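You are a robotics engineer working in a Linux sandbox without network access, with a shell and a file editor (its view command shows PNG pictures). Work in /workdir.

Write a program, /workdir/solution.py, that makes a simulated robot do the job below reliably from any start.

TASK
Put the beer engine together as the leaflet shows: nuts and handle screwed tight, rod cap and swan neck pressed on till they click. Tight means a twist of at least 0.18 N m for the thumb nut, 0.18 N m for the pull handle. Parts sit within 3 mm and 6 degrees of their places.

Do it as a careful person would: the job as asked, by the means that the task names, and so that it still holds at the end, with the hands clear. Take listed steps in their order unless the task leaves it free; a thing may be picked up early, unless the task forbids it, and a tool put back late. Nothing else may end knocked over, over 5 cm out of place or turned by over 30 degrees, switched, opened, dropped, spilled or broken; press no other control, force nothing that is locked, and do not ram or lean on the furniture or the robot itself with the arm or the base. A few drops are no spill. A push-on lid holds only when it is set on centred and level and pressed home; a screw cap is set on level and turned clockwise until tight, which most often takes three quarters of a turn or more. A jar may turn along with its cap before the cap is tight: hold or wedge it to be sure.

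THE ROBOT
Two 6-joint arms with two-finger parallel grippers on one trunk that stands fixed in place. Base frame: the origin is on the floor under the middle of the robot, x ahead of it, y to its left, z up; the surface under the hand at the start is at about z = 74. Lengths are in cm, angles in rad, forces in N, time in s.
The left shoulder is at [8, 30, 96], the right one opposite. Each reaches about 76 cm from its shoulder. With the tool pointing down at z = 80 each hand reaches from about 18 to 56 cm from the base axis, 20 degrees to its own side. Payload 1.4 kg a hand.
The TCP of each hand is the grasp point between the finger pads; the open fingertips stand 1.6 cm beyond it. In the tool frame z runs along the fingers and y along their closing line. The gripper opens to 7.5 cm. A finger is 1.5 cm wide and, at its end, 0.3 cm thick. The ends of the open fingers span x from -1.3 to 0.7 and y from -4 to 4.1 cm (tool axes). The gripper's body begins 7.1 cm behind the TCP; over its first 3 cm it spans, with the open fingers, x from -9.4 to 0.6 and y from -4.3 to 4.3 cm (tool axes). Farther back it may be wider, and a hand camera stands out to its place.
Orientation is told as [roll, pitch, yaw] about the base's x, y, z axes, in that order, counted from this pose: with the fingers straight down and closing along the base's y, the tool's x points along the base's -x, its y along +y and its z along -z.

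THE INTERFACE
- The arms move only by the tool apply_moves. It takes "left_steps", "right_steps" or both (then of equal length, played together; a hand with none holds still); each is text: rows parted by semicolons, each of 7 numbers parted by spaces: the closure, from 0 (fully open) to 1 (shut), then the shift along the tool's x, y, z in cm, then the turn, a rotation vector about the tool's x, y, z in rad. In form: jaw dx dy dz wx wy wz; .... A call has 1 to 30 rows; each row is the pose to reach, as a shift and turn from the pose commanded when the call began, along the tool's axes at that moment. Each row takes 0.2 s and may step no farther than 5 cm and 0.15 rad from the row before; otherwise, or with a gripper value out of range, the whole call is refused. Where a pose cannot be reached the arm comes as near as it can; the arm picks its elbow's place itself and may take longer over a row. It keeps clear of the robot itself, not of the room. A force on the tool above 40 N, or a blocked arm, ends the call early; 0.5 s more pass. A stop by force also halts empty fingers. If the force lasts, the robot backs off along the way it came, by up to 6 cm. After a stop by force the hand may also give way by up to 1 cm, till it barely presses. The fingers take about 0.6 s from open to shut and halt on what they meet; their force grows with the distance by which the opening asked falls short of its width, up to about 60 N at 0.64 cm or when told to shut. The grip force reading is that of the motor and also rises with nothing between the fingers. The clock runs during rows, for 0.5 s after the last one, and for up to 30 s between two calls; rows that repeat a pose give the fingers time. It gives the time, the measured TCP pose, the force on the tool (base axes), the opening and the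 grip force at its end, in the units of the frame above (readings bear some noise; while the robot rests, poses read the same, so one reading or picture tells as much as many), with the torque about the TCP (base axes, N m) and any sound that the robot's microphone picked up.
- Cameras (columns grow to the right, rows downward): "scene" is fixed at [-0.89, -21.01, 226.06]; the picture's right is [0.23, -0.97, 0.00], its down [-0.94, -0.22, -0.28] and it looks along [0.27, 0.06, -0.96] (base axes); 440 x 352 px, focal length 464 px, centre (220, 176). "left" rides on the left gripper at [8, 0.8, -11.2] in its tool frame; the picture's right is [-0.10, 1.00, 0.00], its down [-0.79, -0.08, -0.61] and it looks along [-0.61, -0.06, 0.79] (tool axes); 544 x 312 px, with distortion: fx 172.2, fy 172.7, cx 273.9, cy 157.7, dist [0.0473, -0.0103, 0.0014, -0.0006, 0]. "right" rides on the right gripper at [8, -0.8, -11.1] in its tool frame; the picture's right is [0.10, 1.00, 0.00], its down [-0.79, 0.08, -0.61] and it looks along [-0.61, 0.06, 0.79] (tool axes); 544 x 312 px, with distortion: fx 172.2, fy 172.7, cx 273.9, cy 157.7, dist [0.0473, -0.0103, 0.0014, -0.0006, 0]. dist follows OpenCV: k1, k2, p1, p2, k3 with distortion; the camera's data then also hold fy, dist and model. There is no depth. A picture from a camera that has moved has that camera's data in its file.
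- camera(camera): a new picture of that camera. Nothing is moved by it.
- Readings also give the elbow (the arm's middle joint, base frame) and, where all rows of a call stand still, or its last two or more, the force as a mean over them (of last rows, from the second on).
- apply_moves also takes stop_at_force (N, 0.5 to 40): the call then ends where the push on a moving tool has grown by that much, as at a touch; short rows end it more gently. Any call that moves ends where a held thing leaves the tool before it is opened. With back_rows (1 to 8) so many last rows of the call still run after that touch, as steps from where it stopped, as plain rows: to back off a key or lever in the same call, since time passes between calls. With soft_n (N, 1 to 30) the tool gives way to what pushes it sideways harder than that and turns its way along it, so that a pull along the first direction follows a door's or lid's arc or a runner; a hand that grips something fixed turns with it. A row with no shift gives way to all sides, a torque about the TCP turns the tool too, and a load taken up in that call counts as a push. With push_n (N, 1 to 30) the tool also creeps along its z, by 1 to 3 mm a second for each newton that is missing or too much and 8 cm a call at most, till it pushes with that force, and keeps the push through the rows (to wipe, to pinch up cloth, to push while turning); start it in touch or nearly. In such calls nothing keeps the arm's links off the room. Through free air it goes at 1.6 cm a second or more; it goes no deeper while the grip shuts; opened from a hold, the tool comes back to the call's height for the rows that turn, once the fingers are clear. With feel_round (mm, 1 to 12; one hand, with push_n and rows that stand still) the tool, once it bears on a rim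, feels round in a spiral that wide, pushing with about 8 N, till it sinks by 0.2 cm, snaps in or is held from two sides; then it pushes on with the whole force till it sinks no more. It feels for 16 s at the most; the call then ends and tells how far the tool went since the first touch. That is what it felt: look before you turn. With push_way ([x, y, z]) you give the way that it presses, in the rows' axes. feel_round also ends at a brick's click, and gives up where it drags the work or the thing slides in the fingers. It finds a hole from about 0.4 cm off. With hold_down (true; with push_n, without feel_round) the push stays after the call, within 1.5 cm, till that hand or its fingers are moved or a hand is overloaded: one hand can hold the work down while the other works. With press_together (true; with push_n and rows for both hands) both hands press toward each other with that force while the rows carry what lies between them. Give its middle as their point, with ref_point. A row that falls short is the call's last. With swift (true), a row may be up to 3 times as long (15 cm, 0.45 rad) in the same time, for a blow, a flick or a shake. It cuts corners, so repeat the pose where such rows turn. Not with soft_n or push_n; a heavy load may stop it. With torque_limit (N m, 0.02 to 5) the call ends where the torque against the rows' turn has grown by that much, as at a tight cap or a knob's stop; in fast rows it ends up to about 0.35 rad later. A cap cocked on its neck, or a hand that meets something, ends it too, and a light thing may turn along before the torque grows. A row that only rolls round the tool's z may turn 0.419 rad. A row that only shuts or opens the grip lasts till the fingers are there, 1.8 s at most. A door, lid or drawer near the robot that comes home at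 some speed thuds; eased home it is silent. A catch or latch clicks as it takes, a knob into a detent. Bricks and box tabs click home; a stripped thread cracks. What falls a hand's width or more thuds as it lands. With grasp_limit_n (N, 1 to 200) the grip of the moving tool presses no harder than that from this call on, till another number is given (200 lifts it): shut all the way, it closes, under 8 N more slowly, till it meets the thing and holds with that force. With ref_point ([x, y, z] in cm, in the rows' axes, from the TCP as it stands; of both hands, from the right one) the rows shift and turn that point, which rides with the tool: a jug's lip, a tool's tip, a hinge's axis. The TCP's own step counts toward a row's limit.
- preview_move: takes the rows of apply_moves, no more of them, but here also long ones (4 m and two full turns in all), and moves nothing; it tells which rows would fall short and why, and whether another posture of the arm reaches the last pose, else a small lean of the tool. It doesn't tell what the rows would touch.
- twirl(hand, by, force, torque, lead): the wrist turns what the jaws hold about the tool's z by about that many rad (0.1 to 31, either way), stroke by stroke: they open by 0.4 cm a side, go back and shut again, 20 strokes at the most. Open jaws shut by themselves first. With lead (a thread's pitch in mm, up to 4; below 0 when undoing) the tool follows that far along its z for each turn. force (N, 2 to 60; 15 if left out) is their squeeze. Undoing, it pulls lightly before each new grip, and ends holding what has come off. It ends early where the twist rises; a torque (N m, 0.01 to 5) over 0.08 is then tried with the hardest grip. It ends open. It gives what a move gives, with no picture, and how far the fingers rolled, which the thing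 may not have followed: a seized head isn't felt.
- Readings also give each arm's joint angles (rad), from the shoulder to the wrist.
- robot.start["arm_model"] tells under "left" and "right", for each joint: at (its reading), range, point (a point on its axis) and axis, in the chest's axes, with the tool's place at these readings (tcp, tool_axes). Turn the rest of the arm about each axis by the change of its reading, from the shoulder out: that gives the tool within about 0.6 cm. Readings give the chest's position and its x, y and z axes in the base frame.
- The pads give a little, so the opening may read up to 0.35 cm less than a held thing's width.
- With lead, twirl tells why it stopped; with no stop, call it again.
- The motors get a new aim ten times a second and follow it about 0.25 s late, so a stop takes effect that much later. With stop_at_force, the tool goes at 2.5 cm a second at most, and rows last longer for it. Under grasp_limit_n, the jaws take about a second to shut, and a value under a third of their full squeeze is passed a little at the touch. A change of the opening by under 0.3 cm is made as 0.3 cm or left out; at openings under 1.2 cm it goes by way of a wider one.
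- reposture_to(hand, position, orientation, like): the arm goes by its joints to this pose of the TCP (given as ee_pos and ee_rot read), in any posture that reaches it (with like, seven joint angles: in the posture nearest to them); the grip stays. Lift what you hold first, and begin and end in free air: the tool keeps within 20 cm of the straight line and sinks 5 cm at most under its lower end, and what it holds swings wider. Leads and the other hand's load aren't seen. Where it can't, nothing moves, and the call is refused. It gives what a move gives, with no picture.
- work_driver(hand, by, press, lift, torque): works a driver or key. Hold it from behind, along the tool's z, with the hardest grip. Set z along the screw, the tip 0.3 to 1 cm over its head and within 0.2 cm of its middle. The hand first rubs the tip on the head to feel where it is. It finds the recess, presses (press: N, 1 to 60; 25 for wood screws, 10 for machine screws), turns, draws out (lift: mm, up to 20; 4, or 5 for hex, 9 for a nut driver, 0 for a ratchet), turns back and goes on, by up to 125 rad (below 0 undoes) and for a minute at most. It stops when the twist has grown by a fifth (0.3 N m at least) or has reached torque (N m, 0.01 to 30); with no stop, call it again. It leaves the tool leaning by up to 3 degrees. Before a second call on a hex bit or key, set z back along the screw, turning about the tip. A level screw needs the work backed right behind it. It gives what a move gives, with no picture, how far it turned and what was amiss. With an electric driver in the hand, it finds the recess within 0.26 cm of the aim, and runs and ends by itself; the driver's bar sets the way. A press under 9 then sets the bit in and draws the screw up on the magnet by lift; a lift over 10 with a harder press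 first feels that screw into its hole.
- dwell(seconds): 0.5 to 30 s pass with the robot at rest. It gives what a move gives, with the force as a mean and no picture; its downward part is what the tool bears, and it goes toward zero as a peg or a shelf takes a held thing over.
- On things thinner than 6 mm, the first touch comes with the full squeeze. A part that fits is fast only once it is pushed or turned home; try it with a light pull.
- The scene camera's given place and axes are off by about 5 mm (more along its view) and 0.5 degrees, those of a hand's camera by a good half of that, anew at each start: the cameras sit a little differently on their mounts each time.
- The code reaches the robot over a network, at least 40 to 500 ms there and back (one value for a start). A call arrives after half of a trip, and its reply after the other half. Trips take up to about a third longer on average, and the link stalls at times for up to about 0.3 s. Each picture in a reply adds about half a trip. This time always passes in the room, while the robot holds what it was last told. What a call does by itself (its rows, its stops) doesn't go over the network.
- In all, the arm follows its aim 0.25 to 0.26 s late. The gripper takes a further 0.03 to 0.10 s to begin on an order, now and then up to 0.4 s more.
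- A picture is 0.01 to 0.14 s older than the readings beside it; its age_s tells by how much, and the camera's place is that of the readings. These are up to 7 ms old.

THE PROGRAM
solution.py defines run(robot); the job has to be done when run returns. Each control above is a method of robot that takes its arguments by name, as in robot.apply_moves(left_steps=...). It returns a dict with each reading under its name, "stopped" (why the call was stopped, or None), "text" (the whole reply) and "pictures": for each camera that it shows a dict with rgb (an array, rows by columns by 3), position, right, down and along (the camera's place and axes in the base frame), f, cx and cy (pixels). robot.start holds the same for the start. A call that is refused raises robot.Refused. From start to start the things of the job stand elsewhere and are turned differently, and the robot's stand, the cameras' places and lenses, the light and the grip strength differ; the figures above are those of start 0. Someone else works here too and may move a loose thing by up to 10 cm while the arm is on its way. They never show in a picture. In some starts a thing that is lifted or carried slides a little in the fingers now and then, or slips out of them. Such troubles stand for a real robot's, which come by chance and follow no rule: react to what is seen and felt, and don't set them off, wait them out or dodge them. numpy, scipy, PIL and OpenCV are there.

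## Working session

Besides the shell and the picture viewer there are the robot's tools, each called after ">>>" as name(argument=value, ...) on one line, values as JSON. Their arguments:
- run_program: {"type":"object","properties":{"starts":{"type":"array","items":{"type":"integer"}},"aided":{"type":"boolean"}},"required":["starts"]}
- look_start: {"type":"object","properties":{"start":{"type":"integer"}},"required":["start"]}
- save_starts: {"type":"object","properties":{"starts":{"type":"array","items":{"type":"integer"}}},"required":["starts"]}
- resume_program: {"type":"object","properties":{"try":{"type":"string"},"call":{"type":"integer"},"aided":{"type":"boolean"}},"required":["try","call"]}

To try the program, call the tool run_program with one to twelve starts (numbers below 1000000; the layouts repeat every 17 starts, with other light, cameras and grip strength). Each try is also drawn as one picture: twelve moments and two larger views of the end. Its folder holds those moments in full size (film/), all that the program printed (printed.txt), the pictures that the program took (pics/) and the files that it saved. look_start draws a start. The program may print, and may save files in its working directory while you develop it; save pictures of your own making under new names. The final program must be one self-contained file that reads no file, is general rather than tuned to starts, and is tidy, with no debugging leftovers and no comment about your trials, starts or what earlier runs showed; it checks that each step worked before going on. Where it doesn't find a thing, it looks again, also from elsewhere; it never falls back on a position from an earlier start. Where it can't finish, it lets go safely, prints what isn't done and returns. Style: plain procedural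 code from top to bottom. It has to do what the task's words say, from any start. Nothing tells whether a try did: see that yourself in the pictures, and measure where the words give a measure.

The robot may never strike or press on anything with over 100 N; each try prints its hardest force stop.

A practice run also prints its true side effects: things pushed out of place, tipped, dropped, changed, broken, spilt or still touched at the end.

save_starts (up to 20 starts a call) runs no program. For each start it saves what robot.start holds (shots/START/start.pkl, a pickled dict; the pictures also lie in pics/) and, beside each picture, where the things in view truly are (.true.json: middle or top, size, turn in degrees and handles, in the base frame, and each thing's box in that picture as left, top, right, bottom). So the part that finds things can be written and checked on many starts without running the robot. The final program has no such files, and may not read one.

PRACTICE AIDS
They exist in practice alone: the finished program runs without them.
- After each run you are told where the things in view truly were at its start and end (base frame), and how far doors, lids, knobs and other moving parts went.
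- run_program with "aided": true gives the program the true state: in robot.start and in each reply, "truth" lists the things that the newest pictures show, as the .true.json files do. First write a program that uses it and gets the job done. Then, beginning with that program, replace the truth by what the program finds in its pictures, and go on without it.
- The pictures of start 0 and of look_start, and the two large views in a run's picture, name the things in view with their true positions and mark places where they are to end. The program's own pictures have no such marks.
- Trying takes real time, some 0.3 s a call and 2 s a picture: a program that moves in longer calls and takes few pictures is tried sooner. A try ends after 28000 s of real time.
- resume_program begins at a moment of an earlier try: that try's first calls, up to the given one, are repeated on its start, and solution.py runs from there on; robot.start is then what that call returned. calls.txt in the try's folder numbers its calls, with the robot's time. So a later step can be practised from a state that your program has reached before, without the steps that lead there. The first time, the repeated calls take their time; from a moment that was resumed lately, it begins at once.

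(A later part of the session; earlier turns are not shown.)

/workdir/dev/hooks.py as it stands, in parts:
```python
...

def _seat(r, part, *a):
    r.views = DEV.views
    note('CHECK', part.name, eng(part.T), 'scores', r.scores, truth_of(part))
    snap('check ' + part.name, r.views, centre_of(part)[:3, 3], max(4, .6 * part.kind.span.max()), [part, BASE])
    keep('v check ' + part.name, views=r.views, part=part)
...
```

```bash
cd /workdir && cat src/72_find.py src/78_survey.py
```

```text
# ---------------------------------------------------------------- finding things

# How each colour looks against the table, as means and spreads of: log red over green, log blue over
# green, log brightness, and how busy the picture is. Grey is the table itself.
TINTS = np.array([
    [0.03, -0.01, 0.36, 0.6, 0.02, 0.02, 0.24, 0.3],
    [0.90, -0.22, -0.45, 0.8, 0.18, 0.12, 0.35, 0.25],
    [-0.40, 0.50, -0.38, 0.8, 0.15, 0.15, 0.35, 0.25],
    [-0.02, -0.23, -0.40, 0.8, 0.13, 0.1, 0.42, 0.2],
    [0.28, -0.65, -0.60, 0.7, 0.08, 0.2, 0.35, 0.3],
    [0.06, -0.01, -1.10, 0.4, 0.06, 0.06, 0.3, 0.35],
    [0.05, -0.02, -0.28, 0.75, 0.05, 0.04, 0.3, 0.18],
    [-0.04, 0.0, -0.08, 0.25, 0.018, 0.015, 0.2, 0.25],
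    [0.21, -0.31, 0.08, 0.4, 0.03, 0.04, 0.25, 0.35],
    [0.51, -0.13, -0.68, 0.4, 0.1, 0.05, 0.2, 0.35],
    [0.0, 0.0, 0.0, 0.1, 0.013, 0.015, 0.15, 0.2],
    [0.1, -0.1, 0.0, 0.4, 0.2, 0.2, 0.6, 0.4]], "f4")
TABLE_GRID = np.array([(x, y, TABLE) for x in np.arange(19, 98, 1.0) for y in np.arange(-74, 74, 1.0)])
DIRECTIONS = unit(np.array([p for p in np.ndindex(6, 6, 6) if {0, 5} & set(p)]) - 2.5)


def read_colours(views, *without):
    """Notes in each view how far it sees, and for each pixel the chance that something unknown of each colour is there."""
    middle = TABLE_GRID[np.all(np.abs(TABLE_GRID[:, :2] - (52, 0)) < (26, 54), 1)]
    for view in views:
        pixels = np.stack(np.meshgrid(*(np.arange(1.5, n + 2, 4) for n in view.size)), -1)
        rays = cv2.undistortPoints(((pixels - view.centre) / view.focal).reshape(-1, 1, 2), np.eye(3), view.dist)[:, 0]
        known = gather([(cover(view, *without), np.eye(4)), world.table])
        rays = carry(view.T, unit(np.column_stack([rays, np.ones(len(rays))])))
        hits = np.hstack([first_hits(known, view.T[:3, 3], some, 0.2) for some in np.array_split(rays, 20)])
        view.depth = hits.min(0).reshape(pixels.shape[:2]) + 0.4
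        behind = np.where(np.isinf(view.depth), MOTLEY, known.colour[hits.argmin(0)].reshape(view.depth.shape))
        behind = behind.repeat(4, 0).repeat(4, 1)[:view.size[1], :view.size[0], None]
        u, v, weight = pixels_of(view, middle + 0.3 * EZ)
        tone = np.log(smoothed(view.rgb))
        tone -= np.median(tone[v, u][weight > 0] if weight.any() else tone[0], 0)
        looks = np.dstack([tone[..., ::2] - tone[..., 1:2], tone.mean(2), cv2.GaussianBlur(length(view.slant), (0, 0), 1.5)])
        odds = np.dstack([(1 + np.sum(((looks - row[:4]) / row[4:]) ** 2, 2) / 8) ** -6 / row[4:].prod() for row in TINTS])
        explained = (behind == np.arange(len(TINTS))) | (behind == MOTLEY) | (behind != GREY) & (np.arange(len(TINTS)) == STEEL)
        view.odds = (odds / odds.sum(2, keepdims=True) * (255 - 191 * explained.astype("f4")) + 0.5).astype("u1")


def table_top(low, high):
    return shape([], unseen=box(low[0], high[0], low[1], high[1], -2, 0, GREY)), shift(z=TABLE)


def find_table(views):
    """The table's top, as a shape and its pose."""
    grey = sum(likeness(views, TABLE_GRID[:, None] + 0.3 * EZ, [colour]) for colour in (GREY, GLASS))
    grey = cv2.morphologyEx((grey > 0.25).reshape(-1, 148).astype("u1"), cv2.MORPH_OPEN, np.ones((5, 5)))
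    low, high = np.percentile(TABLE_GRID[grey.ravel() > 0], [0.5, 99.5], 0)
    return table_top(low - 4, high + 4)


def pixels_of(view, points):
    """The columns and rows of points in a view, and how well it shows them."""
    pixels, far = project(view, points), length(points - view.T[:3, 3])
    u, v = np.moveaxis(np.clip(pixels + 0.5, 0, view.size - 1).astype(int), -1, 0)
    return u, v, inside(view, pixels) * (view.depth[v // 4, u // 4] > far) * view.focal[0] / far


def likeness(views, points, colours):
    """For each set of points, from 0 to 1, how well the views show the given colours there."""
    votes, seen = 0, 3.0 * len(colours)
    for view in views:
        u, v, weight = pixels_of(view, points)
        votes, seen = votes + np.sum(weight * view.odds[v, u, colours], -1), seen + weight.sum(-1)
    return votes / seen / 255


def sketch(body):
    """Points that fill a shape, their colours, and for each direction some of the edges that show from there."""
    chance, bulk = np.random.default_rng(0), body.size.prod(1) ** 0.7
    solids = chance.choice(len(bulk), 400, p=bulk / bulk.sum())
    points = carry(body.T[solids], chance.uniform(-1, 1, (400, 1, 3)) * body.size[solids, None])[:, 0]
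    apart, aspects = distances(body, points), []
    within = np.flatnonzero(apart.min(0) < 0)[:32]
    for eye in 80 * DIRECTIONS:
        places, tangents, real = outline(body, eye)
        shown = np.flatnonzero(real & (first_hits(body, eye, places, -0.02).min(0) > 0.9996))
        aspects.append(np.vstack([(places + along * tangents)[shown[np.arange(48) * len(shown) // 48]] for along in (0, 0.1)]))
    return SimpleNamespace(points=points[within], colours=body.colour[apart.argmin(0)[within]], aspects=np.float32(aspects))


def appeal(views, drawn, poses, blur):
    """For each pose of a sketch, how its colours stand out from the ground round it, and how well its edges fit."""
    poses = poses.astype("f4")
    spots = carry(poses, drawn.points.astype("f4"))
    outward = (spots - spots.mean(1, keepdims=True))[:, :16] * np.float32([1, 1, 0])
    ground = spots[:, :16] + 0.3 * outward + unit(outward) * (1.2 + 0.6 * length(outward).mean(1))[:, None, None]
    ground[..., 2] = spots[..., 2].min(1, keepdims=True) + 0.2
    shown = np.array([pixels_of(view, spots[:, :4])[2].mean(1) for view in views])
    shown *= shown >= np.sort(shown, 0)[-7:][0]
    sums = np.zeros((2, len(poses)))
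    for view, weights in zip(views, shown):
        i = np.flatnonzero(weights)
        sums[0, i] += weights[i] * (likeness([view], spots[i], drawn.colours) - 0.7 * likeness([view], ground[i], drawn.colours[:16]))
        if blur and len(i):
            facing = np.argmax(carry(inverse(poses[i]), [view.T[:3, 3]])[:, 0] @ DIRECTIONS.T, 1)
            points = carry(poses[i], drawn.aspects[facing])
            pixels, further = np.split(project(view, points), 2, 1)
            fitting = agreement(view, pixels, unit(further - pixels)[..., ::-1] * np.float32([1, -1]), blur)
            sums[1, i] += weights[i] * np.mean(fitting * (pixels_of(view, points[:, :48])[2] > 0), 1)
    return np.maximum(sums / (shown.sum(0) + 3), 0)


def peaks(scores, marks, apart, count):
    """The indices of the best scores, of which each has its marks apart from those of all better ones."""
    chosen, left = [], np.argsort(-scores)[:3000]
    while len(chosen) < count and len(left):
        chosen.append(left[0])
        left = left[length(marks[left] - marks[left[0]]).max(1) > apart]
    return chosen


def guesses(views, thing, grid=TABLE_GRID):
    """The poses of a thing, at rest on the table or on a slab, that suit the views best."""
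    drawn, around, chance = sketch(thing.shape), gather(scenery(thing)), np.random.default_rng(0)
    slabs = subset(around, around.size[:, :2].min(1) > 5)
    rests = thing.kind.rests if thing.kind else np.eye(4)[None]
    rests = pose(-carry(rests, drawn.points).mean(1) * (1, 1, 0)) @ rests
    size = drawn.points.std(0).max()
    probes = [(0, 0, 0), (0, 0, 3), (0 if thing.kind and len(thing.kind.spins) > 2 else 3, 0, 0)]
    places, yaws, resting = grid, chance.uniform(0, 7, len(grid)), np.maximum(chance.integers(-2, len(rests), len(grid)), 0)
    for blur, count, reach, swing in ((0, 150, 0.5, 9), (2.5, 150, 0.4, 0.9), (2, 100, 0.4, 0.5), (1.5, 50, 0.25, 0.25),
                                      (1, 20, 0.12, 0.1), (0.7, 6, 0, 0)):
        poses = pose(places + np.outer(gaps(slabs, places[:, None] + EZ, 0) < 0, 2.03 * EZ)) @ spin(EZ, yaws) @ rests[resting]
        colour, edges = appeal(views, drawn, poses, blur)
        buried = gaps(around, carry(poses, drawn.points[:10]).reshape(-1, 1, 3), 0, 0.1).reshape(-1, 10) < 0.05
        merit = (colour + 0.02) ** 0.6 * (edges + 0.03) * np.where(resting, 0.8, 1) * (0.5 - buried.mean(1))
        best = peaks(merit, carry(poses, probes) if blur else places[:, None], 0.9 + 0.15 * size, count)
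        parents = np.resize(best, 1500 + 20 * count)
        new = np.arange(len(parents)) >= len(best)
        places = places[parents] + chance.normal(0, reach * (0.7 + 0.2 * size), (len(new), 3)) * np.outer(new, (1, 1, 0))
        yaws = yaws[parents] + new * chance.normal(0, swing / max(size, 1), len(new))
        resting = np.where(new & (chance.random(len(new)) < (0.1 if blur else 0.6)), chance.integers(len(rests), size=len(new)),
                           resting[parents])
    return poses[best]


def examine(views, thing, poses, play=(0.3, 0.3, 0.1, 0, 0, 0.08)):
    """Fits a thing near each of the poses, best first. The merit tells how well edges and colours bear a fit out."""
    drawn, fits = sketch(thing.shape), []
    for T in poses:
        points = carry(T, drawn.points)
        near = sorted(views, key=lambda view: -pixels_of(view, points)[2].mean())[:6]
        found = fit([(view, cover(view, thing)) for view in near], thing.shape, T, pose(points.mean(0)), play, 3)
        found.colour = appeal(near, drawn, found.T[None], 0)[0, 0]
        found.merit = found.score * min(4 * found.colour + 0.1, 1.3) ** 0.3
        fits.append(found)
    return sorted(fits, key=lambda found: -found.merit)


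# ---------------------------------------------------------------- surveying the table

def new_thing(name, body, T, sunk=0):
    """A thing on the table. A part comes free by its lift, and may lean by about so many radians."""
    return SimpleNamespace(name=name, shape=body, T=T, kind=KINDS.get(name), placed=False, sure=True, failures=[], doubts=0,
                           merit=0, move=None, lift=(sunk + 2.5) * EZ, lean=0.025 if sunk else 0.008)


@contextmanager
def keeping_above(near, far):
    """Keeps all moves above what may stand unseen on the table, up to these heights on its near and its far part."""
    room = shape([], unseen=box(15, 100, -90, 90, -1, near, GLASS) + box(66, 100, -90, 90, -1, far, GLASS))
    world.things.insert(0, new_thing("unseen things", room, shift(z=TABLE)))
    try:
        yield
    finally:
        world.things.pop(0)


def picture_from(arm, tools):
    """A list with a picture from the first of the tool poses that the arm finds a way to, or an empty one."""
    for tool in tools:
        rows = route(arm, tool, OPEN, 2)
        if rows is not None:
            follow(arm, rows, OPEN)
            return [look(arm)]
    return []


def table_views(arm):
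    """Pictures that together show all of the arm's half of the table from near by."""
    cells = np.array([(x, SIDE[arm.side] * y, TABLE) for x in range(21, 80, 5) for y in range(0, 68, 5)])
    foci = cells[world.chance.permutation(len(cells))[:12]]
    tools, eyes = (np.concatenate(column) for column in zip(*(
        viewpoints(arm, focus, (27, 31, 36, 44), (45, 60, 74, 88), obstacles(arm=arm)) for focus in foci)))
    shown = in_picture(arm, tools, cells) * (30 / length(eyes[:, None] - cells)) ** 3
    views, covered = [], np.zeros(len(cells))
    for _ in range(7):
        gain = (1 - np.exp(-shown)) @ np.exp(-1.5 * covered) * (1 - 0.002 * pace(tools, now(arm)))
        views += picture_from(arm, tools[np.argsort(-gain)[:24:6]])
        covered += shown[pace(tools, now(arm)).argmin()]
        shown[length(eyes - (now(arm) @ arm.mount)[:3, 3]) < 7] = 0
    return views


def close_views(part):
    """Pictures of a part from near by and from several sides."""
    focus = centre_of(part)[:3, 3]
    arm, views = world.arms[int(focus[1] < 0)], []
    park(other(arm))
    tools, eyes = viewpoints(arm, focus, (16, 20, 25, 32, 42), (20, 35, 50, 65), obstacles(arm=arm))
    hiding, around = opaque(scenery(part)), focus + (2 + part.kind.span.max() / 2) * DIRECTIONS
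    worth = np.array([0.1 + (first_hits(hiding, eye, focus[None], 0.4).min() > 0.95) for eye in eyes])
    worth *= in_picture(arm, tools, around).mean(1) ** 4 / length(eyes - focus) ** 2
    for _ in range(3):
        views += picture_from(arm, tools[np.argsort(-worth)[:24:6]])
        worth *= length(unit(eyes - focus) - unit((now(arm) @ arm.mount)[:3, 3] - focus))
    return views


def survey(pictures_of):
    """Takes pictures with each arm in turn, keeping above anything that may stand on the table."""
    with keeping_above(22, 27):
        views = [view for arm in world.arms if park(other(arm)) for view in pictures_of(arm)]
        park(world.arms[-1])
    return views


def learn_from(views):
    """Calibrates the arms by views, and puts each view where it was truly taken from."""
    for view in views * 2:
        sight_engine(view)
        calibrate()
    for view in views:
        arm = view.arm
        view.tool = tool_at(arm, joints(arm.side, view.read) + arm.offsets)
        view.T, view.hands[0] = view.tool @ arm.mount, (view.hands[0][0], view.tool)
        locate(view, CAMERA_PLAY)


def find_large(views, name, body):
    """The best fit of a large thing that stands on the table."""
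    thing = new_thing(name, body, None)
    return examine(views, thing, guesses(views, thing)[:4], (0.7, 0.7, 0, 0, 0, 0.04))[0]


def rank(views, part, poses):
    """Puts a part at the best fit near the poses, and notes whether another way of lying fits nearly as well.

    A part that no hand has held yet is likely to stand upright.
    """
    fits = examine(views, part, poses)
    for found in fits:
        found.merit *= 1 if part.move or found.T[2, :3] @ part.kind.rests[0, 2, :3] > 0.95 else 0.8
    best = max(fits, key=lambda found: found.merit)
    axes = slice(2 if len(part.kind.spins) > 1 else 0, 3)
    rivals = [found.merit for found in fits if np.abs(found.T - best.T)[:3, axes].max() > 0.4]
    part.T, part.merit, part.sure = best.T, best.merit, best.merit > 1.25 * max(rivals + [0.18])
    return fits


def look_closer(part, fits):
    """Checks the places of the fits from near by, till one of them clearly shows the part."""
    middles, best = carry(np.array([found.T for found in fits]), [part.kind.middle]), (0, part.T)
    height = part.kind.span.max() + 1 if len(fits) > 1 else 0
    for i in peaks(np.array([found.merit for found in fits]), middles, 5, 3):
        part.T = fits[i].T
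        with keeping_above(height, height):
            views = close_views(part)
        read_colours(views, part)
        grid = TABLE_GRID[length((TABLE_GRID - middles[i])[:, :2]) < 5]
        if views and len(grid):
            rank(views, part, [part.T, *guesses(views, part, np.repeat(grid, 8, 0))])
            best = max(best, (part.merit, part.T), key=lambda entry: entry[0])
        if best[0] > 0.24:
            break
    (part.merit, part.T), part.sure = best, best[0] > 0.15


def find_moved(views, part):
    """Finds anew the other loose parts that no longer show where they were."""
    for thing in world.things:
        if thing.merit and not thing.placed and thing is not part and examine(views, thing, [thing.T])[0].score < 0.55 * thing.merit:
            last = thing.T
            read_colours(views, thing)
            rank(views, thing, [last, *guesses(views, thing)])
            thing.T = thing.T if thing.sure else last


def find_things(views):
    """Finds the table, what stands on it, and the parts."""
    read_colours(views)
    world.table = find_table(views)
    read_colours(views)
    for name, body, held in HOLDERS:
        found = find_large(views, name, merge([(body, np.eye(4))] + [(KINDS[part].shape, at) for part, at, _ in held]))
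        if found.score < 0.2:
            raise Trouble(f"the {name} is not in sight")
        world.things.append(new_thing(name, body, found.T))
        world.things += [new_thing(part, KINDS[part].shape, found.T @ at, sunk) for part, at, sunk in held]
    for name, shown, room in BYSTANDERS:
        found = find_large(views, name, shown)
        if found.score > 0.2:
            world.things.append(new_thing(name, room, found.T))
    loose = []
    for name in LOOSE_PARTS:
        if len(loose) in (0, 4, 9):
            read_colours(views)
        part = new_thing(name, KINDS[name].shape, None)
        loose.append((part, rank(views, part, guesses(views, part))))
        world.things.append(part)
    for part, fits in loose:
        if not part.sure:
            look_closer(part, fits)


def get_bearings():
    """Finds the engine, calibrates the arms by it, and finds all the other things."""
    world.engine, world.things, world.table = shift(z=-TABLE), [], table_top((17, -76), (100, 76))
    world.errors, world.doubt, world.sightings = np.zeros(36), np.eye(36), {}
    for arm in world.arms:
        glide(arm, shift(z=max(102 - arm.read[2, 3], 0)) @ now(arm), 3)
    views = survey(table_views)
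    for arm in world.arms:
        find_mount(arm, [view for view in views if view.arm is arm])
    read_colours(views)
    world.engine = world.guess = find_large(views, "engine", BASE).T
    views += survey(lambda arm: engine_views(arm, 4, (24, 30, 37, 45, 53), (30, 42, 55, 68)))
    learn_from(views)
    if min(sum(seer is arm for seer, _, _ in world.sightings.values()) for arm in world.arms) < 4:
        raise Trouble("the engine is not in sight")
    find_things(views)
    for arm in world.arms:
        park(other(arm))
        learn_from(engine_views(arm, 3, (22, 30, 40, 50), (10, 20)))
```

```bash
cd /workdir && sed -i 's/^def _seat(r, part, \*a):/def _seat(r, part, *a, **k):/' dev/hooks.py && sed -n 170,186p dev/hooks.py | cut -c1-200; grep -n "^def wrap_fn" -A10 dev/hooks.py | cut -c1-160; python3 dev/lg.py 56:85 174 356 all | grep -v "own\|engine seen\|calib" | cut -c1-200 | head -50; python3 dev/lg.py 56:100 215 420 all | grep "rank\|AGAIN\|PRINT" | cut -c1-200 | head -30
```

```text
def _sights(r, views, part):
    DEV.views = views; DEV.kept = len(r)
wrap_fn('seat_sights', _sights)
def _spout(r, part):
    note('SPOUT', round(np.degrees(r), 1), eng(part.T), DEV.kept, len(DEV.views), truth_of(part))
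    keep('v spout', views=DEV.views, part=part)
wrap_fn('spout_angle', _spout)

def _seat(r, part, *a, **k):
    r.views = DEV.views
    note('CHECK', part.name, eng(part.T), 'scores', r.scores, truth_of(part))
    snap('check ' + part.name, r.views, centre_of(part)[:3, 3], max(4, .6 * part.kind.span.max()), [part, BASE])
    keep('v check ' + part.name, views=r.views, part=part)
wrap_fn('check_seat', _seat)

_play = play_rows
def play_rows(arm, aims, jaws=None, **o):
135:def wrap_fn(name, after):
136-    if name not in globals(): return
137-    f = globals()[name]
138-    def g(*a, **k):
139-        r = f(*a, **k); after(r, *a, **k); return r
140-    globals()[name] = g
141-
142-def _sight(r, view, part, *a, **k):
143-    note('sight', part.name, f'score {r.score:.2f}', r.counts, 'x', r.x.round(1), 'stand', (view.arm.stand @ inverse(view.arm.base))[:3, 3], truth_of(part))
144-    snap('sight ' + part.name, [view], centre_of(part)[:3, 3], max(2.5, .7 * part.kind.span.max()), [part])
145-    keep('v sight ' + part.name, views=[view], part=part)
== 056_start85
174 CHECK inlet poppet [-.01 -.01 2.48] z[-.3 -.6] yaw0.0 sc [.27 .25] e-t [.12 -.07 -.09] tt 0 z [76.6, 79.3]
174 STEP 2 pump cylinder (331, 120)
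174 PLAN pump cylinder left score 1.04 final True width 5.44 tilt 60 az -25 G [-1.05 . 6.49]
175  . l 10 at [-35.18 6.26 15.2] F [1 -1 2] w 6.78 
176 PRINT pump cylinder: the pump cylinder is not where it was
177  . l 12 at [-51.94 -30.62 32.08] F [1 0 1] w 6.78 
178  . r 12 at [26.05 -31.4 32.12] F [0 1 0] w 7.48 
179  . l 5 at [-52.06 -21.96 27.33] F [-4 -1 -3] w 7.5 
181  . l 6 at [-37.26 -31.28 27.35] F [2 -1 1] w 7.5 
183  . l 7 at [-47.6 -18.71 27.37] F [-5 -1 -3] w 7.5 
185  . l 14 at [-53.07 -21.81 30.39] F [0 -1 0] w 7.5 
187  . l 3 at [-61.57 -20.34 30.34] F [-1 -1 -1] w 7.5 
189  . l 7 at [-44.46 -34.15 30.15] F [0 1 1] w 7.5 
191  . l 6 at [-44.34 -16.15 26.67] F [-1 0 1] w 7.5 
193  . l 6 at [-51.85 -30.4 32.05] F [1 0 0] w 7.5 
194  . r 7 at [24.85 -30.47 27.75] F [1 0 2] w 7.48 
196  . r 11 at [27.69 -17.96 27.86] F [-3 0 -2] w 7.48 
198  . r 14 at [41.54 -47.21 21.14] F [1 2 -1] w 7.48 
200  . r 18 at [6.32 -19.84 27.47] F [2 1 2] w 7.48 
202  . r 20 at [4.69 -18.14 30.64] F [-1 0 -2] w 7.48 
204  . r 3 at [10.26 -24.64 30.57] F [2 1 1] w 7.48 
206  . r 13 at [27.67 -24.6 27.68] F [0 0 1] w 7.48 
208  . r 10 at [25.98 -31.4 31.91] F [2 1 2] w 7.48 
208 rank 14 gland bush [60.8 33.9 75.1] tilt 0 yaw -176 merit .27 sure False err [-.4 .3 -.] tt 0 yaw 25.0 [.25 .22 .27 .21 .21 .2 .02]
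208 rank 14 pump cylinder [66.8 21.3 77.7] tilt 0 yaw 175 merit .13 sure False err [-.1 .3 .] tt 0 yaw -22.0 [.13 .13 .09 .09 .08 .07 .07]
209  . l 13 at [-33.63 7.36 13.09] F [0 0 1] w 7.5 
211  . l 9 at [-17.42 2.22 12.66] F [-4 2 -1] w 7.5 
213  . l 27 at [-46.38 -3.13 12.52] F [-3 -2 0] w 7.5 
214 rank 3 pump cylinder [66.8 21.5 77.6] tilt 0 yaw 161 merit .11 sure False err [-.1 .5 -.1] tt 0 yaw -22.0 [.1 .1 .09 .11 .11 .06 .06]
215  . l 22 at [-51.7 -30.61 31.91] F [2 -1 2] w 7.5 
216  . r 16 at [38.22 -30.06 14.35] F [0 0 1] w 7.48 
218  . r 28 at [28.86 -26.61 13.18] F [-1 0 0] w 7.48 
220  . r 12 at [46.5 -48.76 11.14] F [0 2 1] w 7.48 
221 rank 3 pump cylinder [25.6 -49. 77.8] tilt 0 yaw -135 merit .10 sure False err [-41.3 -70. .1] tt 0 yaw -22.0 [.1 .08 .08 .06 .05 .05 .05]
221 PRINT pump cylinder: the pump cylinder is not in sight
222  . r 11 at [26.24 -31.28 31.99] F [-1 0 -3] w 7.48 
223  . l 5 at [-47.31 -19.08 27.48] F [-3 0 -2] w 7.5 
225  . l 7 at [-43.99 -31.83 27.57] F [1 0 1] w 7.5 
227  . l 8 at [-47.01 -19.92 27.54] F [-2 -1 -2] w 7.5 
229  . l 12 at [-37.38 -19.09 27.6] F [-1 1 -2] w 7.5 
231  . l 4 at [-43.65 -11.99 30.5] F [2 0 2] w 7.5 
233  . l 15 at [-53.25 -14.33 30.42] F [2 0 2] w 7.5 
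235  . l 11 at [-54.45 -32.77 27.27] F [0 0 0] w 7.5 
237  . l 5 at [-51.95 -30.64 32.07] F [1 1 1] w 7.5 
238  . r 10 at [27.6 -19.62 28.] F [3 0 2] w 7.48 
240  . r 12 at [15.74 -21.84 27.84] F [4 0 2] w 7.48 
242  . r 8 at [16.25 -32.46 27.62] F [2 0 1] w 7.48 
244  . r 8 at [17.8 -15.58 27.74] F [1 1 2] w 7.48 
246  . r 7 at [23.11 -35.31 30.47] F [1 -1 1] w 7.48 
217 PRINT pump cylinder: the pump cylinder is not where it was
250 rank 14 pump cylinder [40. 35.2 77.7] tilt 0 yaw -157 merit .14 sure False err [.3 .2 .] tt 0 yaw -160.0 [.14 .14 .13 .11 .06 .06 .06]
257 rank 3 pump cylinder [39.8 35.2 77.7] tilt 0 yaw -157 merit .13 sure False err [.1 .2 .] tt 0 yaw -160.0 [.13 .13 .12 .1 .09 .07 .07]
257 PRINT pump cylinder: the pump cylinder is not in sight
288 rank 14 pump cylinder [39.7 35.1 77.7] tilt 0 yaw -16 merit .12 sure False err [-. .1 .] tt 0 yaw -160.0 [.12 .11 .11 .11 .06 .05 .04]
294 rank 3 pump cylinder [39.6 36. 77.7] tilt 0 yaw -111 merit .14 sure False err [-.1 1. .] tt 0 yaw -160.0 [.14 .13 .13 .08 .09 .07 .06]
294 PRINT pump cylinder: the pump cylinder is not in sight
325 rank 14 pump cylinder [39.9 35. 77.7] tilt 0 yaw 81 merit .12 sure False err [.2 . .] tt 0 yaw -160.0 [.12 .12 .08 .05 .05 .04 .04]
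333 rank 3 pump cylinder [39.6 35.2 77.8] tilt 0 yaw 100 merit .12 sure False err [-.1 .2 .1] tt 0 yaw -160.0 [.12 .1 .1 .07 .06 .05 .04]
342 rank 3 pump cylinder [31.4 -22.4 76.7] tilt 90 yaw -90 merit .12 sure False err [-8.3 -57.4 -1.] tt 0 yaw -160.0 [.12 .09 .08 .06 .07 .04 .05]
342 PRINT pump cylinder: the pump cylinder is not in sight
373 rank 14 pump cylinder [39.8 35.2 77.9] tilt 0 yaw 37 merit .14 sure False err [.1 .2 .2] tt 0 yaw -160.0 [.14 .14 .13 .13 .1 .07 .07]
379 rank 3 pump cylinder [39.6 35.7 77.8] tilt 0 yaw -83 merit .12 sure False err [-.1 .7 .1] tt 0 yaw -160.0 [.12 .12 .11 .11 .11 .08 .09]
379 PRINT pump cylinder: the pump cylinder is not in sight
410 rank 14 pump cylinder [39.9 35.4 77.7] tilt 0 yaw -164 merit .10 sure False err [.2 .4 .] tt 0 yaw -160.0 [.1 .09 .05 .03 .03 .03 .03]
416 rank 3 pump cylinder [39.9 35.4 77.7] tilt 0 yaw -164 merit .16 sure False err [.2 .4 -.] tt 0 yaw -160.0 [.16 .16 .14 .14 .08 .08 .07]
```

```bash
cd /workdir && for r in 055 056; do echo $r; grep -h "FOUND pump cyl" runs/${r}_*/log.txt 2>/dev/null | sed 's/.*merit/merit/' | cut -c1-22 | tr '\n' ';'; echo; done; ls runs/056_start85 | head; for s in 85 97 100; do python3 dev/lg.py 56:$s 0 420 all | grep "sight pump\|not where" | cut -c1-170|head -5; done;  for s in 90 100; do python3 dev/lg.py 56:$s 0 220 all | grep "sight inlet\|not where\|AGAIN" | cut -c1-170|head -5; done; diff tmp/src_055/30_vision.py src/30_vision.py
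```

```text
055
merit 0.29 sure True e;merit 0.31 sure True e;merit 0.35 sure True e;merit 0.26 sure True e;merit 0.30 sure True e;merit 0.25 sure True e;merit 0.25 sure True e;merit 0.25 sure True e;merit 0.28 sure True e;merit 0.27 sure True e;merit 0.26 sure True e;merit 0.23 sure True e;
056
merit 0.23 sure True e;merit 0.31 sure True e;merit 0.16 sure True e;merit 0.27 sure True e;merit 0.25 sure True e;merit 0.26 sure True e;merit 0.46 sure True e;merit 0.37 sure True e;merit 0.27 sure True e;merit 0.29 sure True e;merit 0.20 sure True e;merit 0.17 sure True e;
calls.txt
ck
film
film.png
log.txt
moves.txt
pics
printed.txt
snaps
solution.py
176 PRINT pump cylinder: the pump cylinder is not where it was
167 PRINT pump cylinder: the pump cylinder is not where it was
120 PRINT inlet poppet: the inlet poppet is not where it was
217 PRINT pump cylinder: the pump cylinder is not where it was
132 AGAIN sealing ring [53.8 -22.7 76.9] tilt 0 yaw -83 merit .43 sure True err [.2 -. -.1] tt 0 yaw -78.0 placed False
173 PRINT inlet poppet: the inlet poppet is not where it was
211 AGAIN inlet poppet [39.3 36.4 75.1] tilt 54 yaw -141 merit .35 sure True err [.1 .3 -.1] tt 55 yaw -177.0 placed False
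120 PRINT inlet poppet: the inlet poppet is not where it was
159 AGAIN inlet poppet [48.3 -21.2 75.] tilt 54 yaw -80 merit .40 sure True err [-. .3 -.2] tt 56 yaw 16.0 placed False
217 PRINT pump cylinder: the pump cylinder is not where it was
52c52,55
<     """The edge points of a shape that this view shows: index, place, pixel and normal in the picture."""
---
>     """The edge points of a shape that this view shows: index, place, pixel and normal in the picture.
> 
>     Of two edges that fall on one line, as those of a face seen edge-on, only the nearer one counts.
>     """
58c61
<     depth = length(points - eye)
---
>     depth, normals = length(points - eye), unit(run) @ np.array([[0, 1], [-1, 0]])
65c68,72
<     return keep, points[keep], pixels[keep], unit(run[keep]) @ np.array([[0, 1], [-1, 0]])
---
>         a, b = keep[cKDTree(pixels[keep]).query_pairs(3.5, output_type="ndarray").T]
>         stacked = ((np.abs(np.sum((pixels[a] - pixels[b]) * normals[a], 1)) < 1.5)
>                    & (np.abs(np.sum(normals[a] * normals[b], 1)) > 0.9) & (length(np.cross(points[a] - points[b], tangents[a])) > 0.8))
>         keep = np.setdiff1d(keep, np.where(depth[a] > depth[b], a, b)[stacked])
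>     return keep, points[keep], pixels[keep], normals[keep]
131a139,144
> 
> 
> def clearly_best(fits, margin):
>     """The first fit, unless another beats it by the margin. Edges that a pose hides count as poorly fitting ones."""
>     most = max(found.count for found in fits) + 8
>     return max(fits, key=lambda found: (found.score - 0.2) * (found.count + 8) / most + margin * (found is fits[0]))
```

```bash
cd /workdir && cat src/30_vision.py
```

```text
# ---------------------------------------------------------------- pictures

def smoothed(rgb):
    return cv2.GaussianBlur(rgb.astype("f4"), (0, 0), 0.7) + 8


def prepare(picture):
    """A picture with its lens, its told pose and its colour gradients."""
    tone = 16 * np.sqrt(smoothed(picture["rgb"]))
    gx = cv2.Scharr(tone, -1, 1, 0, scale=1 / 32)
    gy = cv2.Scharr(tone, -1, 0, 1, scale=1 / 32)
    xx, xy, yy = (gx * gx).sum(2), (gx * gy).sum(2), (gy * gy).sum(2)
    grain = float(np.percentile(xx + yy, 35))
    slant = np.dstack([xx - yy, 2 * xy]) / (xx + yy + 8 * grain + 3)[..., None]
    axes = Rotation.from_matrix(np.stack([picture[k] for k in ("right", "down", "along")], 1)).as_matrix()
    return SimpleNamespace(
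        rgb=picture["rgb"], gx=np.int16(64 * gx), gy=np.int16(64 * gy), grain=grain, slant=slant,
        size=np.array(tone.shape[1::-1]), T=pose(picture["position"], axes),
        focal=np.float32([picture["f"], picture.get("fy", picture["f"])]),
        centre=np.float32([picture["cx"], picture["cy"]]) - 0.5, dist=np.float32(picture.get("dist", np.zeros(5))))


def lens(view, local):
    """Pixels of points given in the camera's frame; points out of sight land far outside."""
    z = np.maximum(local[..., 2], 1e-3)
    x, y = local[..., 0] / z, local[..., 1] / z
    r = x * x + y * y
    k1, k2, p1, p2, k3 = view.dist
    gain = 1 + r * (k1 + r * (k2 + r * k3))
    bent = np.stack([x * gain + 2 * p1 * x * y + p2 * (r + 2 * x * x),
                     y * gain + p1 * (r + 2 * y * y) + 2 * p2 * x * y], -1)
    return np.where((r < 3.6)[..., None], bent * view.focal + view.centre, -999)


def project(view, points):
    camera = view.T.astype(points.dtype)
    return lens(view, (points - camera[:3, 3]) @ camera[:3, :3])


def inside(view, pixels, border=2):
    return np.all((pixels >= border) & (pixels <= view.size - 1 - border), -1)


def sample(image, pixels):
    """Image values at pixels given as rows x columns x 2."""
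    return cv2.remap(image, pixels.astype("f4"), None, cv2.INTER_LINEAR)


def seen_edges(view, body, T, cover=None):
    """The edge points of a shape that this view shows: index, place, pixel and normal in the picture.

    Of two edges that fall on one line, as those of a face seen edge-on, only the nearer one counts.
    """
    eye = view.T[:3, 3]
    points, tangents, real = outline(body, carry(inverse(T), [eye])[0])
    points, tangents = carry(T, points), tangents @ T[:3, :3].T
    pixels = project(view, points)
    run = project(view, points + 0.02 * tangents) - pixels
    depth, normals = length(points - eye), unit(run) @ np.array([[0, 1], [-1, 0]])
    keep = np.flatnonzero(real & inside(view, pixels, 3) & (length(run) * depth > 0.006 * view.focal[0]))
    if len(keep):
        hits = first_hits(gather([(body, T)]), eye, points[keep], -0.02).min(0)
        if cover is not None:
            hits = np.minimum(hits, first_hits(cover, eye, points[keep], 0.1).min(0) + 0.25 / depth[keep])
        keep = keep[hits > 1 - 0.03 / depth[keep]]
        a, b = keep[cKDTree(pixels[keep]).query_pairs(3.5, output_type="ndarray").T]
        stacked = ((np.abs(np.sum((pixels[a] - pixels[b]) * normals[a], 1)) < 1.5)
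                   & (np.abs(np.sum(normals[a] * normals[b], 1)) > 0.9) & (length(np.cross(points[a] - points[b], tangents[a])) > 0.8))
        keep = np.setdiff1d(keep, np.where(depth[a] > depth[b], a, b)[stacked])
    return keep, points[keep], pixels[keep], normals[keep]


def find_edges(view, pixels, normals, reach):
    """Looks along each normal for the picture's edge; gives its offset in pixels and a weight."""
    offsets = np.arange(-np.ceil(2 * reach) - 1, np.ceil(2 * reach) + 2) / 2
    tangents = normals @ np.array([[0, 1], [-1, 0]])
    spots = pixels[:, None] + offsets[:, None] * normals[:, None]
    gx, gy = (sum(sample(g, spots + s * tangents[:, None]) / 192 for s in (-1, 0, 1)) for g in (view.gx, view.gy))
    across = np.sum((gx * normals[:, :1, None] + gy * normals[:, 1:, None]) ** 2, 2)
    along = np.sum((gx * tangents[:, :1, None] + gy * tangents[:, 1:, None]) ** 2, 2)
    power = np.sqrt(across)
    left, middle, right = power[:, :-2], power[:, 1:-1], power[:, 2:]
    clear = (np.maximum(across - 3 * along, 0) / (across + 5 * view.grain + 3))[:, 1:-1]
    merit = clear * ((middle >= left) & (middle > right)) * middle ** 0.3 * np.exp(-(offsets[1:-1] / reach) ** 2)
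    pick = np.arange(len(pixels)), merit.argmax(1)
    curve = np.minimum(left - 2 * middle + right, -1e-6)[pick]
    found = offsets[1:-1][pick[1]] + np.clip(0.25 * (left - right)[pick] / curve, -0.25, 0.25)
    return found, clear[pick] * (merit[pick] > 0)


def pixel_slopes(view, points, pixels, frame):
    """How the pixels move with a shift and turn of the points in the frame's axes (n x 2 x 6)."""
    axes = frame[:3, :3].T
    moves = np.concatenate([np.broadcast_to(axes[:, None], (3,) + points.shape),
                            np.cross(axes[:, None], points - frame[:3, 3])])
    return np.moveaxis(project(view, points + 1e-4 * moves) - pixels, 0, -1) / 1e-4


def agreement(view, pixels, normals, blur=0.0):
    """How well the picture's edges run across the normals at these pixels, from -1 to 1 each."""
    field = cv2.GaussianBlur(view.slant, (0, 0), blur) if blur else view.slant
    doubled = np.stack([normals[..., 0] ** 2 - normals[..., 1] ** 2, 2 * normals[..., 0] * normals[..., 1]], -1)
    return np.sum(sample(field, pixels) * doubled, -1)


def moved(T, frame, step):
    """A pose after a shift and turn that are given in the frame."""
    return frame @ twist(step) @ inverse(frame) @ T


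def refine(pairs, frame, start, reaches):
    """Moves shapes onto the edges of pictures by robust least squares.

    Each pair is a view, the solids that may hide things in it, a shape, its pose and its play. The
    unknowns x have a standard normal prior, and move the shape against that view by play @ x in the frame.
    """
    x = np.array(start, float)
    for reach in reaches:
        rows = [np.zeros((0, len(x) + 3))]
        for number, (view, cover, body, T, play) in enumerate(pairs):
            _, points, pixels, normals = seen_edges(view, body, moved(T, frame, play @ x), cover)
            if len(points):
                slope = pixel_slopes(view, points, pixels, frame @ pose((play @ x)[:3]))
                rows.append(np.column_stack([np.einsum("ni,nij->nj", normals, slope) @ play,
                                             *find_edges(view, pixels, normals, reach), [number] * len(points)]))
        rows = np.vstack(rows)
        A, (offsets, clear, owner), step = rows[:, :-3], rows[:, -3:].T, 0 * x
        for scale in (0.7 * reach, 0.45 * reach, 0.3 * reach):
            weights = 0.6 * clear / (1 + ((offsets - A @ step) / scale) ** 2) ** 2 / max(1, reach / 2) ** 2
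            known = A.T @ (A * weights[:, None]) + np.eye(len(x))
            step = np.linalg.solve(known, A.T @ (weights * offsets) - x)
        x += step
    support = np.bincount(owner.astype(int), clear * np.exp(-((offsets - A @ step) / 0.9) ** 2), len(pairs))
    counts = np.bincount(owner.astype(int), minlength=len(pairs))
    return SimpleNamespace(x=x, doubt=np.linalg.inv(known), counts=counts, scores=support / (counts + 8),
                           count=counts.sum(), score=support.sum() / (counts.sum() + 8))


def clearly_best(fits, margin):
    """The first fit, unless another beats it by the margin. Edges that a pose hides count as poorly fitting ones."""
    most = max(found.count for found in fits) + 8
    return max(fits, key=lambda found: (found.score - 0.2) * (found.count + 8) / most + margin * (found is fits[0]))


def ray_play(view, cover, body, T, frame):
    """A shift along the sight line that stands for the doubt about how large a shape looks."""
    points = seen_edges(view, body, T, cover)[1]
    middle = points.mean(0) if len(points) else T[:3, 3]
    way = middle - view.T[:3, 3]
    return np.r_[0.04 * way @ frame[:3, :3] / length(np.cross(points - middle, unit(way))).max(initial=1), 0, 0, 0]


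def fit(sights, body, T, frame, play, tries=3, loose=False):
    """Searches the prior's range for the pose that suits the (view, cover) pairs best and refines it.

    A loose fit does not trust the shape's apparent size. The result holds the play that is left.
    """
    play = np.diag(play)[:, np.array(play) > 0] if np.ndim(play) == 1 else play
    n, seen = play.shape[1], []
    for view, cover in sights:
        _, points, pixels, normals = seen_edges(view, body, T, cover)
        thin = slice(None, None, len(points) // 250 + 1)
        if len(points):
            seen.append((view, points[thin], normals[thin],
                         pixel_slopes(view, points[thin], pixels[thin], frame) @ play))
    starts = [np.zeros(n)]
    sway = max([np.median(length(np.einsum("ni,nij->nj", normals, slope))) for _, _, normals, slope in seen] + [0])
    if sway > 0.8 and tries > 1:
        chance = np.random.default_rng(0)
        crowd = chance.normal(0, 1.2, (900, n))
        for blur, scatter in ((min(sway / 4, 3), 0.4), (min(sway / 8, 2), 0.2), (0.7, 0)):
            moves = moved(np.eye(4), frame, crowd @ play.T)
            merit = np.hstack([agreement(view, project(view, carry(moves, points)), normals, blur)
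                               for view, points, normals, _ in seen]).mean(1)
            best = crowd[np.argsort(-merit * np.exp(-0.01 * np.sum(crowd ** 2, 1)))[:60]]
            crowd = np.vstack([best, np.repeat(best, 12, 0) + chance.normal(0, scatter, (720, n))])
        for x in best:
            apart = [np.sqrt(np.mean((seen[0][3] @ (x - other)) ** 2)) for other in starts[1:]]
            if len(starts) < tries and min(apart + [9]) > 1.5:
                starts.append(x)
    pairs = [(view, cover, body, T, np.hstack([play, np.outer(ray_play(view, cover, body, T, frame), loose * own)]))
             for (view, cover), own in zip(sights, np.eye(len(sights)))]
    found = max((refine(pairs, frame, np.r_[x, np.zeros(len(sights))], (4, 2.5, 1.6)) for x in starts),
                key=lambda f: f.score * np.exp(-0.01 * f.x @ f.x))
    found = refine(pairs, frame, found.x, (1.6, 1.4))
    found.T, found.play = moved(T, frame, play @ found.x[:n]), play @ np.linalg.cholesky(found.doubt[:n, :n])
    return found
```

```bash
cd /workdir && cat src/80_handle.py; ls runs/056_start85/ck | grep -i "cyl\|survey" | head -20; cat dev/lib.py | head -40; cat tmp/v.py
```

```text
# ---------------------------------------------------------------- taking and carrying parts

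CAMERA_PLAY = np.array([0.12, 0.12, 0.12, 0.004, 0.004, 0.004])
SLID_PLAY = np.array([0.45, 0.08, 0.45, 0.03, 0.15, 0.03])
SEATED_PLAY = np.array([0.08, 0.08, 0.08, 0.006, 0.006, 0.015])


def centre_of(part):
    return pose(carry(part.T, [part.kind.middle])[0])


def sight(view, part, least, *plays):
    """Finds a resting part within the first play, or clearly better within another. A small miss is mostly the arm's own."""
    fits = [fit([(view, cover(view, part))], part.shape, part.T, centre_of(part), play, 5, True) for play in plays]
    found = clearly_best(fits, 0.14)
    if found.count > 20 and found.score < least * 0.6 ** part.doubts:
        part.doubts += 1
        raise Trouble(f"the {part.name} is not where it was")
    back = pose((carry(part.T, [part.kind.middle]) - carry(found.T, [part.kind.middle]))[0] * (0.7, 0.7, 1))
    part.T, view.T, view.arm.stand = back @ found.T, back @ view.T, back @ view.arm.stand
    return found


def close_in(arm, part, T, step):
    """Glides the open hand toward a part. It has to meet nothing, though a touch is borne the more grips have failed."""
    glide(arm, T, step)
    if length(arm.force * (0.6, 0.6, 1)) > 7 + 3 * len(part.failures):
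        raise Trouble(f"the hand met something on its way to the {part.name}")


def take(part, move):
    """Looks at a part, grips it as planned and lifts it."""
    arm, wide = move.arm, min(move.width + 1.4, OPEN)
    arm.stand, relative = arm.base, inverse(part.T) @ move.take
    before = pose(move.approach) @ move.take
    above = pose([(*(back * move.approach[:2]), up) for up in (7, 5, 3, 0) for back in (0, 0.6, 1.2)]) @ before
    travel(arm, above[np.argmax(ease(arm, above, wide, obstacles(), 1.5) > 0.5)], wide)
    found = sight(look(arm), part, 0.18, (0.7, 0.7, 0.3, part.lean, part.lean, 0.1))
    before = pose(move.approach) @ part.T @ relative
    travel(arm, before)
    settle(arm, before, 0.2, 1)
    found = sight(look(arm), part, 0.15, np.hstack([found.play, 0.06 * np.eye(6, 3)]), (0.7, 0.7, 0.08, 0, 0, 0.03))
    arm.way_back = move.approach
    close = pose(0.2 * move.approach) @ part.T @ relative
    close_in(arm, part, close, 0.9)
    learn_lag(arm, close, 0.7)
    sight(look(arm), part, 0.05, np.hstack([found.play, 0.04 * np.eye(6, 3)]))
    goal = part.T @ relative
    close_in(arm, part, goal, 0.3)
    settle(arm, goal, 0.15, 1)
    for squeeze in (6, part.kind.squeeze):
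        set_jaws(arm, 0, grasp_limit_n=squeeze)
    if not -0.45 < arm.width - move.width < 0.25:
        raise Trouble(f"the hand shut to {arm.width} cm on the {part.name}")
    arm.load, part.in_hand, part.move, move.held = part, inverse(move.G), move, arm.width
    arm.way_back = part.lift
    glide(arm, pose(part.lift) @ goal, 1.2)
    arm.way_back, part.lift, part.lean, part.doubts = None, 2.5 * EZ, 0.008, 0


def holds(arm):
    return arm.load is not None and arm.width > min(0.5 * arm.load.move.held, 0.4)


def grip_play(part):
    """How a held part may sit off its place in the hand; a small one is hardly turned by its weight."""
    lever = length(carry(part.in_hand, part.shape.edges[:, :3])[:, ::2]).max()
    roll = np.r_[0, 0, 0, 0.05 * (part.move.width in part.kind.rolls) * part.in_hand[:3, 2]]
    return np.linalg.cholesky(np.diag([0.15, 0.04, 0.15, 0.012, 0.005 * (lever + 1), 0.012]) ** 2 + np.outer(roll, roll))


def find_in_hand(part, views, give, expected, rivals=()):
    """Fits the held part to views. It is taken to have slid, to a rival pose or another, only where that suits them clearly better."""
    sights, tool = [(view, cover(view, part)) for view in views], views[0].tool
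    fits = [fit(sights, part.shape, T, tool, give * grip_play(part), 4, True) for T in (tool @ part.in_hand, *rivals)]
    found = clearly_best(fits, 0.08 if len(views) == 1 else 0)
    for margin in (0.13, 0.04, 0.04) * int(found.score < expected):
        slid = fit(sights, part.shape, found.T, tool, np.hstack([np.diag(SLID_PLAY), grip_play(part)]), 8, True)
        found = clearly_best([found, slid], margin / len(views))
        if found is not slid:
            break
    part.T, part.in_hand, part.score = found.T, inverse(tool) @ found.T, found.score
    return found


def held_grips(part):
    """The grip on a held part as it was measured and on the way to the planned one, and how much each counts."""
    return between(inverse(part.in_hand), part.move.G, np.linspace(0, 1, 4)), np.full(4, part.move.width), 0.2 ** np.arange(4)


def check_grip(arm):
    if not holds(arm):
        raise Trouble(f"the {arm.load.name} slipped out of the hand")


def check_load(arm):
    """Finds how the part truly sits in the hand: as it was gripped, as it was last seen or, if it is long, lower down."""
    check_grip(arm)
    part, view = arm.load, look(arm)
    last, part.in_hand = part.in_hand, inverse(part.move.G)
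    lower = pose(np.outer(np.arange(1.3, 0.2 * part.kind.span[2], 1.2), -EZ)) @ view.tool @ part.in_hand
    find_in_hand(part, [view], 1, 0.25, [view.tool @ last, *lower])


def check_room(arm, tool):
    """The body of the hand has to keep clear at the pose, however the part has come to sit in it."""
    body = arm.balls[:, 2] < -3
    if gaps(obstacles(), carry(tool[None], jaw_balls(arm, arm.width)[body]), arm.balls[body, 3])[0] < -0.25:
        arm.load.sure = False
        raise Trouble(f"the {arm.load.name} has turned in the hand")


def locate(view, play, *without):
    """Corrects where a view was taken from by the engine in it, without play as a new sighting; tells whether it could."""
    camera = sight_engine(view) if play is None else None
    hiding, body = landmark(view, *without)
    for doubt in [2.5 * CAMERA_PLAY] if play is None else [play, 2.5 * play]:
        if camera is None:
            found = fit([(view, hiding)], body, world.engine, pose(view.tool[:3, 3]), doubt, 4)
            camera = world.engine @ inverse(found.T) @ view.T if found.score > 0.27 and found.count > 50 else None
    if camera is not None:
        view.T, view.tool = camera, camera @ inverse(view.arm.mount)
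        view.hands[0] = view.hands[0][0], view.tool
    return camera is not None


def seat_sights(views, part):
    """The views that can be located by the engine, or else all of them, each with the solids that may hide a part in it."""
    return [(view, cover(view, part)) for view in [view for view in views if locate(view, CAMERA_PLAY, part)] or views]


def find_hand(arm, play, *without):
    """Corrects where a hand is by the engine in a new picture of its camera."""
    view = look(arm)
    locate(view, play, *without)
    arm.stand = view.tool @ inverse(now(arm)) @ arm.stand


def measure(arm, support=None, afresh=False, bearing=False):
    """Finds both hands, the held part and what it is to sit on, all against the engine, in two new pictures.

    A hand that bears on something bends away from its readings, so its calibration stays as it is.
    """
    check_grip(arm)
    part, views = arm.load, [look(arm), look(other(arm))]
    locate(views[0], None if afresh else CAMERA_PLAY * (1, 1, 2.5 if bearing else 1, 1, 1, 1) * (1 + arm.bearing / 20))
    if afresh:
        locate(views[1], None)
    views[1].hands[1] = views[0].hands[0]
    as_gripped = [views[0].tool @ inverse(part.move.G)] * int(pace(inverse(part.in_hand), part.move.G) > 1)
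    find_in_hand(part, views, 1.4 if afresh or bearing else 0.7, 1 if afresh else 0.8 * part.score, as_gripped)
    frame = pose(part.T[:3, 3])

    def play(slot, T, doubt):
        out = np.zeros((6, 28))
        out[:, 6 * slot:6 * slot + 6] = untwist(inverse(frame) @ moved(frame, T, 1e-3 * doubt.T)).T / 1e-3
        return out

    cameras = [play(slot, view.tool, 0.5 * np.diag(CAMERA_PLAY)) for slot, view in enumerate(views)]
    bodies = [(part, cameras[0] + play(2, views[0].tool, 0.6 * grip_play(part)))]
    if support:
        bodies.append((support, play(3, centre_of(support), np.diag(SEATED_PLAY))))
    pairs, columns = [], iter(np.eye(28)[24:])
    for view, camera in zip(views, cameras):
        pairs.append((view, *landmark(view, support), world.engine, -camera))
        for thing, own in bodies:
            shown = view, cover(view, thing), thing.shape, thing.T
            pairs.append((*shown, own - camera + np.outer(ray_play(*shown, frame), next(columns))))
    found = refine(pairs, frame, np.zeros(28), (2.5, 1.6, 1.4))
    for view, camera in zip(views, cameras):
        view.tool = moved(view.tool, frame, camera @ found.x)
        view.T = view.tool @ view.arm.mount
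        if not bearing:
            view.arm.stand = view.tool @ inverse(now(view.arm)) @ view.arm.stand
    for thing, own in bodies:
        thing.T = moved(thing.T, frame, own @ found.x)
    part.in_hand, side = inverse(views[0].tool) @ part.T, len(bodies) + 2
    part.sure = found.scores[side] > 0.13 or found.counts[side] < 25
    found.views = views
    return found


def put_down(part, move):
    """Sets the held part on the table and lets go."""
    arm, goal = move.arm, move.place @ inverse(part.in_hand)
    check_room(arm, goal)
    travel(arm, shift(z=2) @ goal)
    glide(arm, shift(z=0.5) @ goal)
    settle(arm, shift(z=0.5) @ goal, 0.12, 1)
    glide(arm, shift(z=-0.1) @ goal, 0.3)
    let_go(arm, move, 1.2)
    part.T = move.place


def lay_aside(part, move):
    """Puts the held part on the table, wherever the present grip allows: as it rests by itself, or as nearly so as can be."""
    check_load(move.arm)
    G, widths = inverse(part.in_hand)[None], np.array([move.width])
    for scatter in (0, 0.1, 0.2, 0.4, 0.6, 1, 2):
        ups = np.repeat(part.kind.rests[:, 2, :3], 3 if scatter else 1, 0)
        places, steady = table_places(part, resting(part.shape, ups + world.chance.normal(0, scatter, ups.shape)))
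        score, tools, backs = stands(move.arm, part, shift(z=min(2 * scatter, 0.8)) @ places, G, widths, 2.5 * EZ, 1.2, 3)
        if score.max() > 0:
            best = np.argmax(score * steady * world.chance.uniform(0.8, 1, score.shape)), 0
            move.place, move.back = tools[best] @ part.in_hand, backs[best]
            return put_down(part, move)
    raise Trouble(f"the {part.name} cannot be put down")


def let_go(arm, move, wider):
    arm.load, arm.way_back = None, move.back
    set_jaws(arm, min(move.width + wider, OPEN))
    back_off(arm)


def back_off(arm):
    """Draws the hand away from what its fingers are round."""
    way, arm.way_back = arm.way_back, None
    if way is not None:
        glide(arm, pose(way) @ now(arm), 1.0)


def free_hand(arm):
    """Draws a hand back from its work, and opens it first unless it holds its part."""
    if arm.load:
        set_jaws(arm, 0)
    if not holds(arm):
        arm.load = None
        if arm.way_back is not None:
            set_jaws(arm, min(arm.width + 0.8, OPEN))
    back_off(arm)
    resync(arm)
0051_survey.pkl
0071_v_close_pump_cylinder.pkl
0078_v_close_pump_cylinder.pkl
0208_resurvey.pkl
0214_v_close_pump_cylinder.pkl
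0221_v_close_pump_cylinder.pkl
0252_resurvey.pkl
0258_v_close_pump_cylinder.pkl
0265_v_close_pump_cylinder.pkl
0296_resurvey.pkl
0302_v_close_pump_cylinder.pkl
0309_v_close_pump_cylinder.pkl
0340_resurvey.pkl
0346_v_close_pump_cylinder.pkl
0353_v_close_pump_cylinder.pkl
0355_v_sight_pump_cylinder.pkl
0358_v_sight_pump_cylinder.pkl
0360_v_sight_pump_cylinder.pkl
0365_v_load_pump_cylinder.pkl
0368_v_load_pump_cylinder.pkl
# offline: src + hooks
import glob,pickle,json,time,sys
for f in sorted(glob.glob('/workdir/src/*.py')): exec(compile(open(f).read(),f,'exec'))
exec(open('/workdir/dev/hooks.py').read())
note=lambda *a: print(*a)
keep=lambda *a,**k: None
def mosaic(ims,cols,out='/workdir/tmp/a.png'):
    h=max(i.shape[0] for i in ims);w=max(i.shape[1] for i in ims)
    ims=[cv2.copyMakeBorder(i,0,h-i.shape[0],0,w-i.shape[1],0) for i in ims]
    while len(ims)%cols: ims.append(np.zeros_like(ims[0]))
    cv2.imwrite(out,np.vstack([np.hstack(ims[i:i+cols]) for i in range(0,len(ims),cols)]))
import sys; sys.path.insert(0,'dev')
from lib import *
ims=[]
for pat in sys.argv[1:]:
    d=thaw(sorted(glob.glob('runs/'+pat))[0]); part,views=d['part'],d['views']
    for v in views:
        im=np.ascontiguousarray(cv2.resize(v.picture['rgb'][:,:,::-1],None,fx=1.5,fy=1.5,interpolation=cv2.INTER_CUBIC))
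        hid,body=landmark(v)
        for (b,T,c),col in (((body,world.engine,hid),(0,255,255)),((part.shape,part.T,cover(v,part)),(0,255,0))):
            _,pts,_,_=seen_edges(v,b,T,c)
            for u in project(v,pts)*1.5+.25: cv2.circle(im,(int(u[0]),int(u[1])),0,col,-1)
        ims.append(im[::-1,::-1].copy())
mosaic(ims,2)
```

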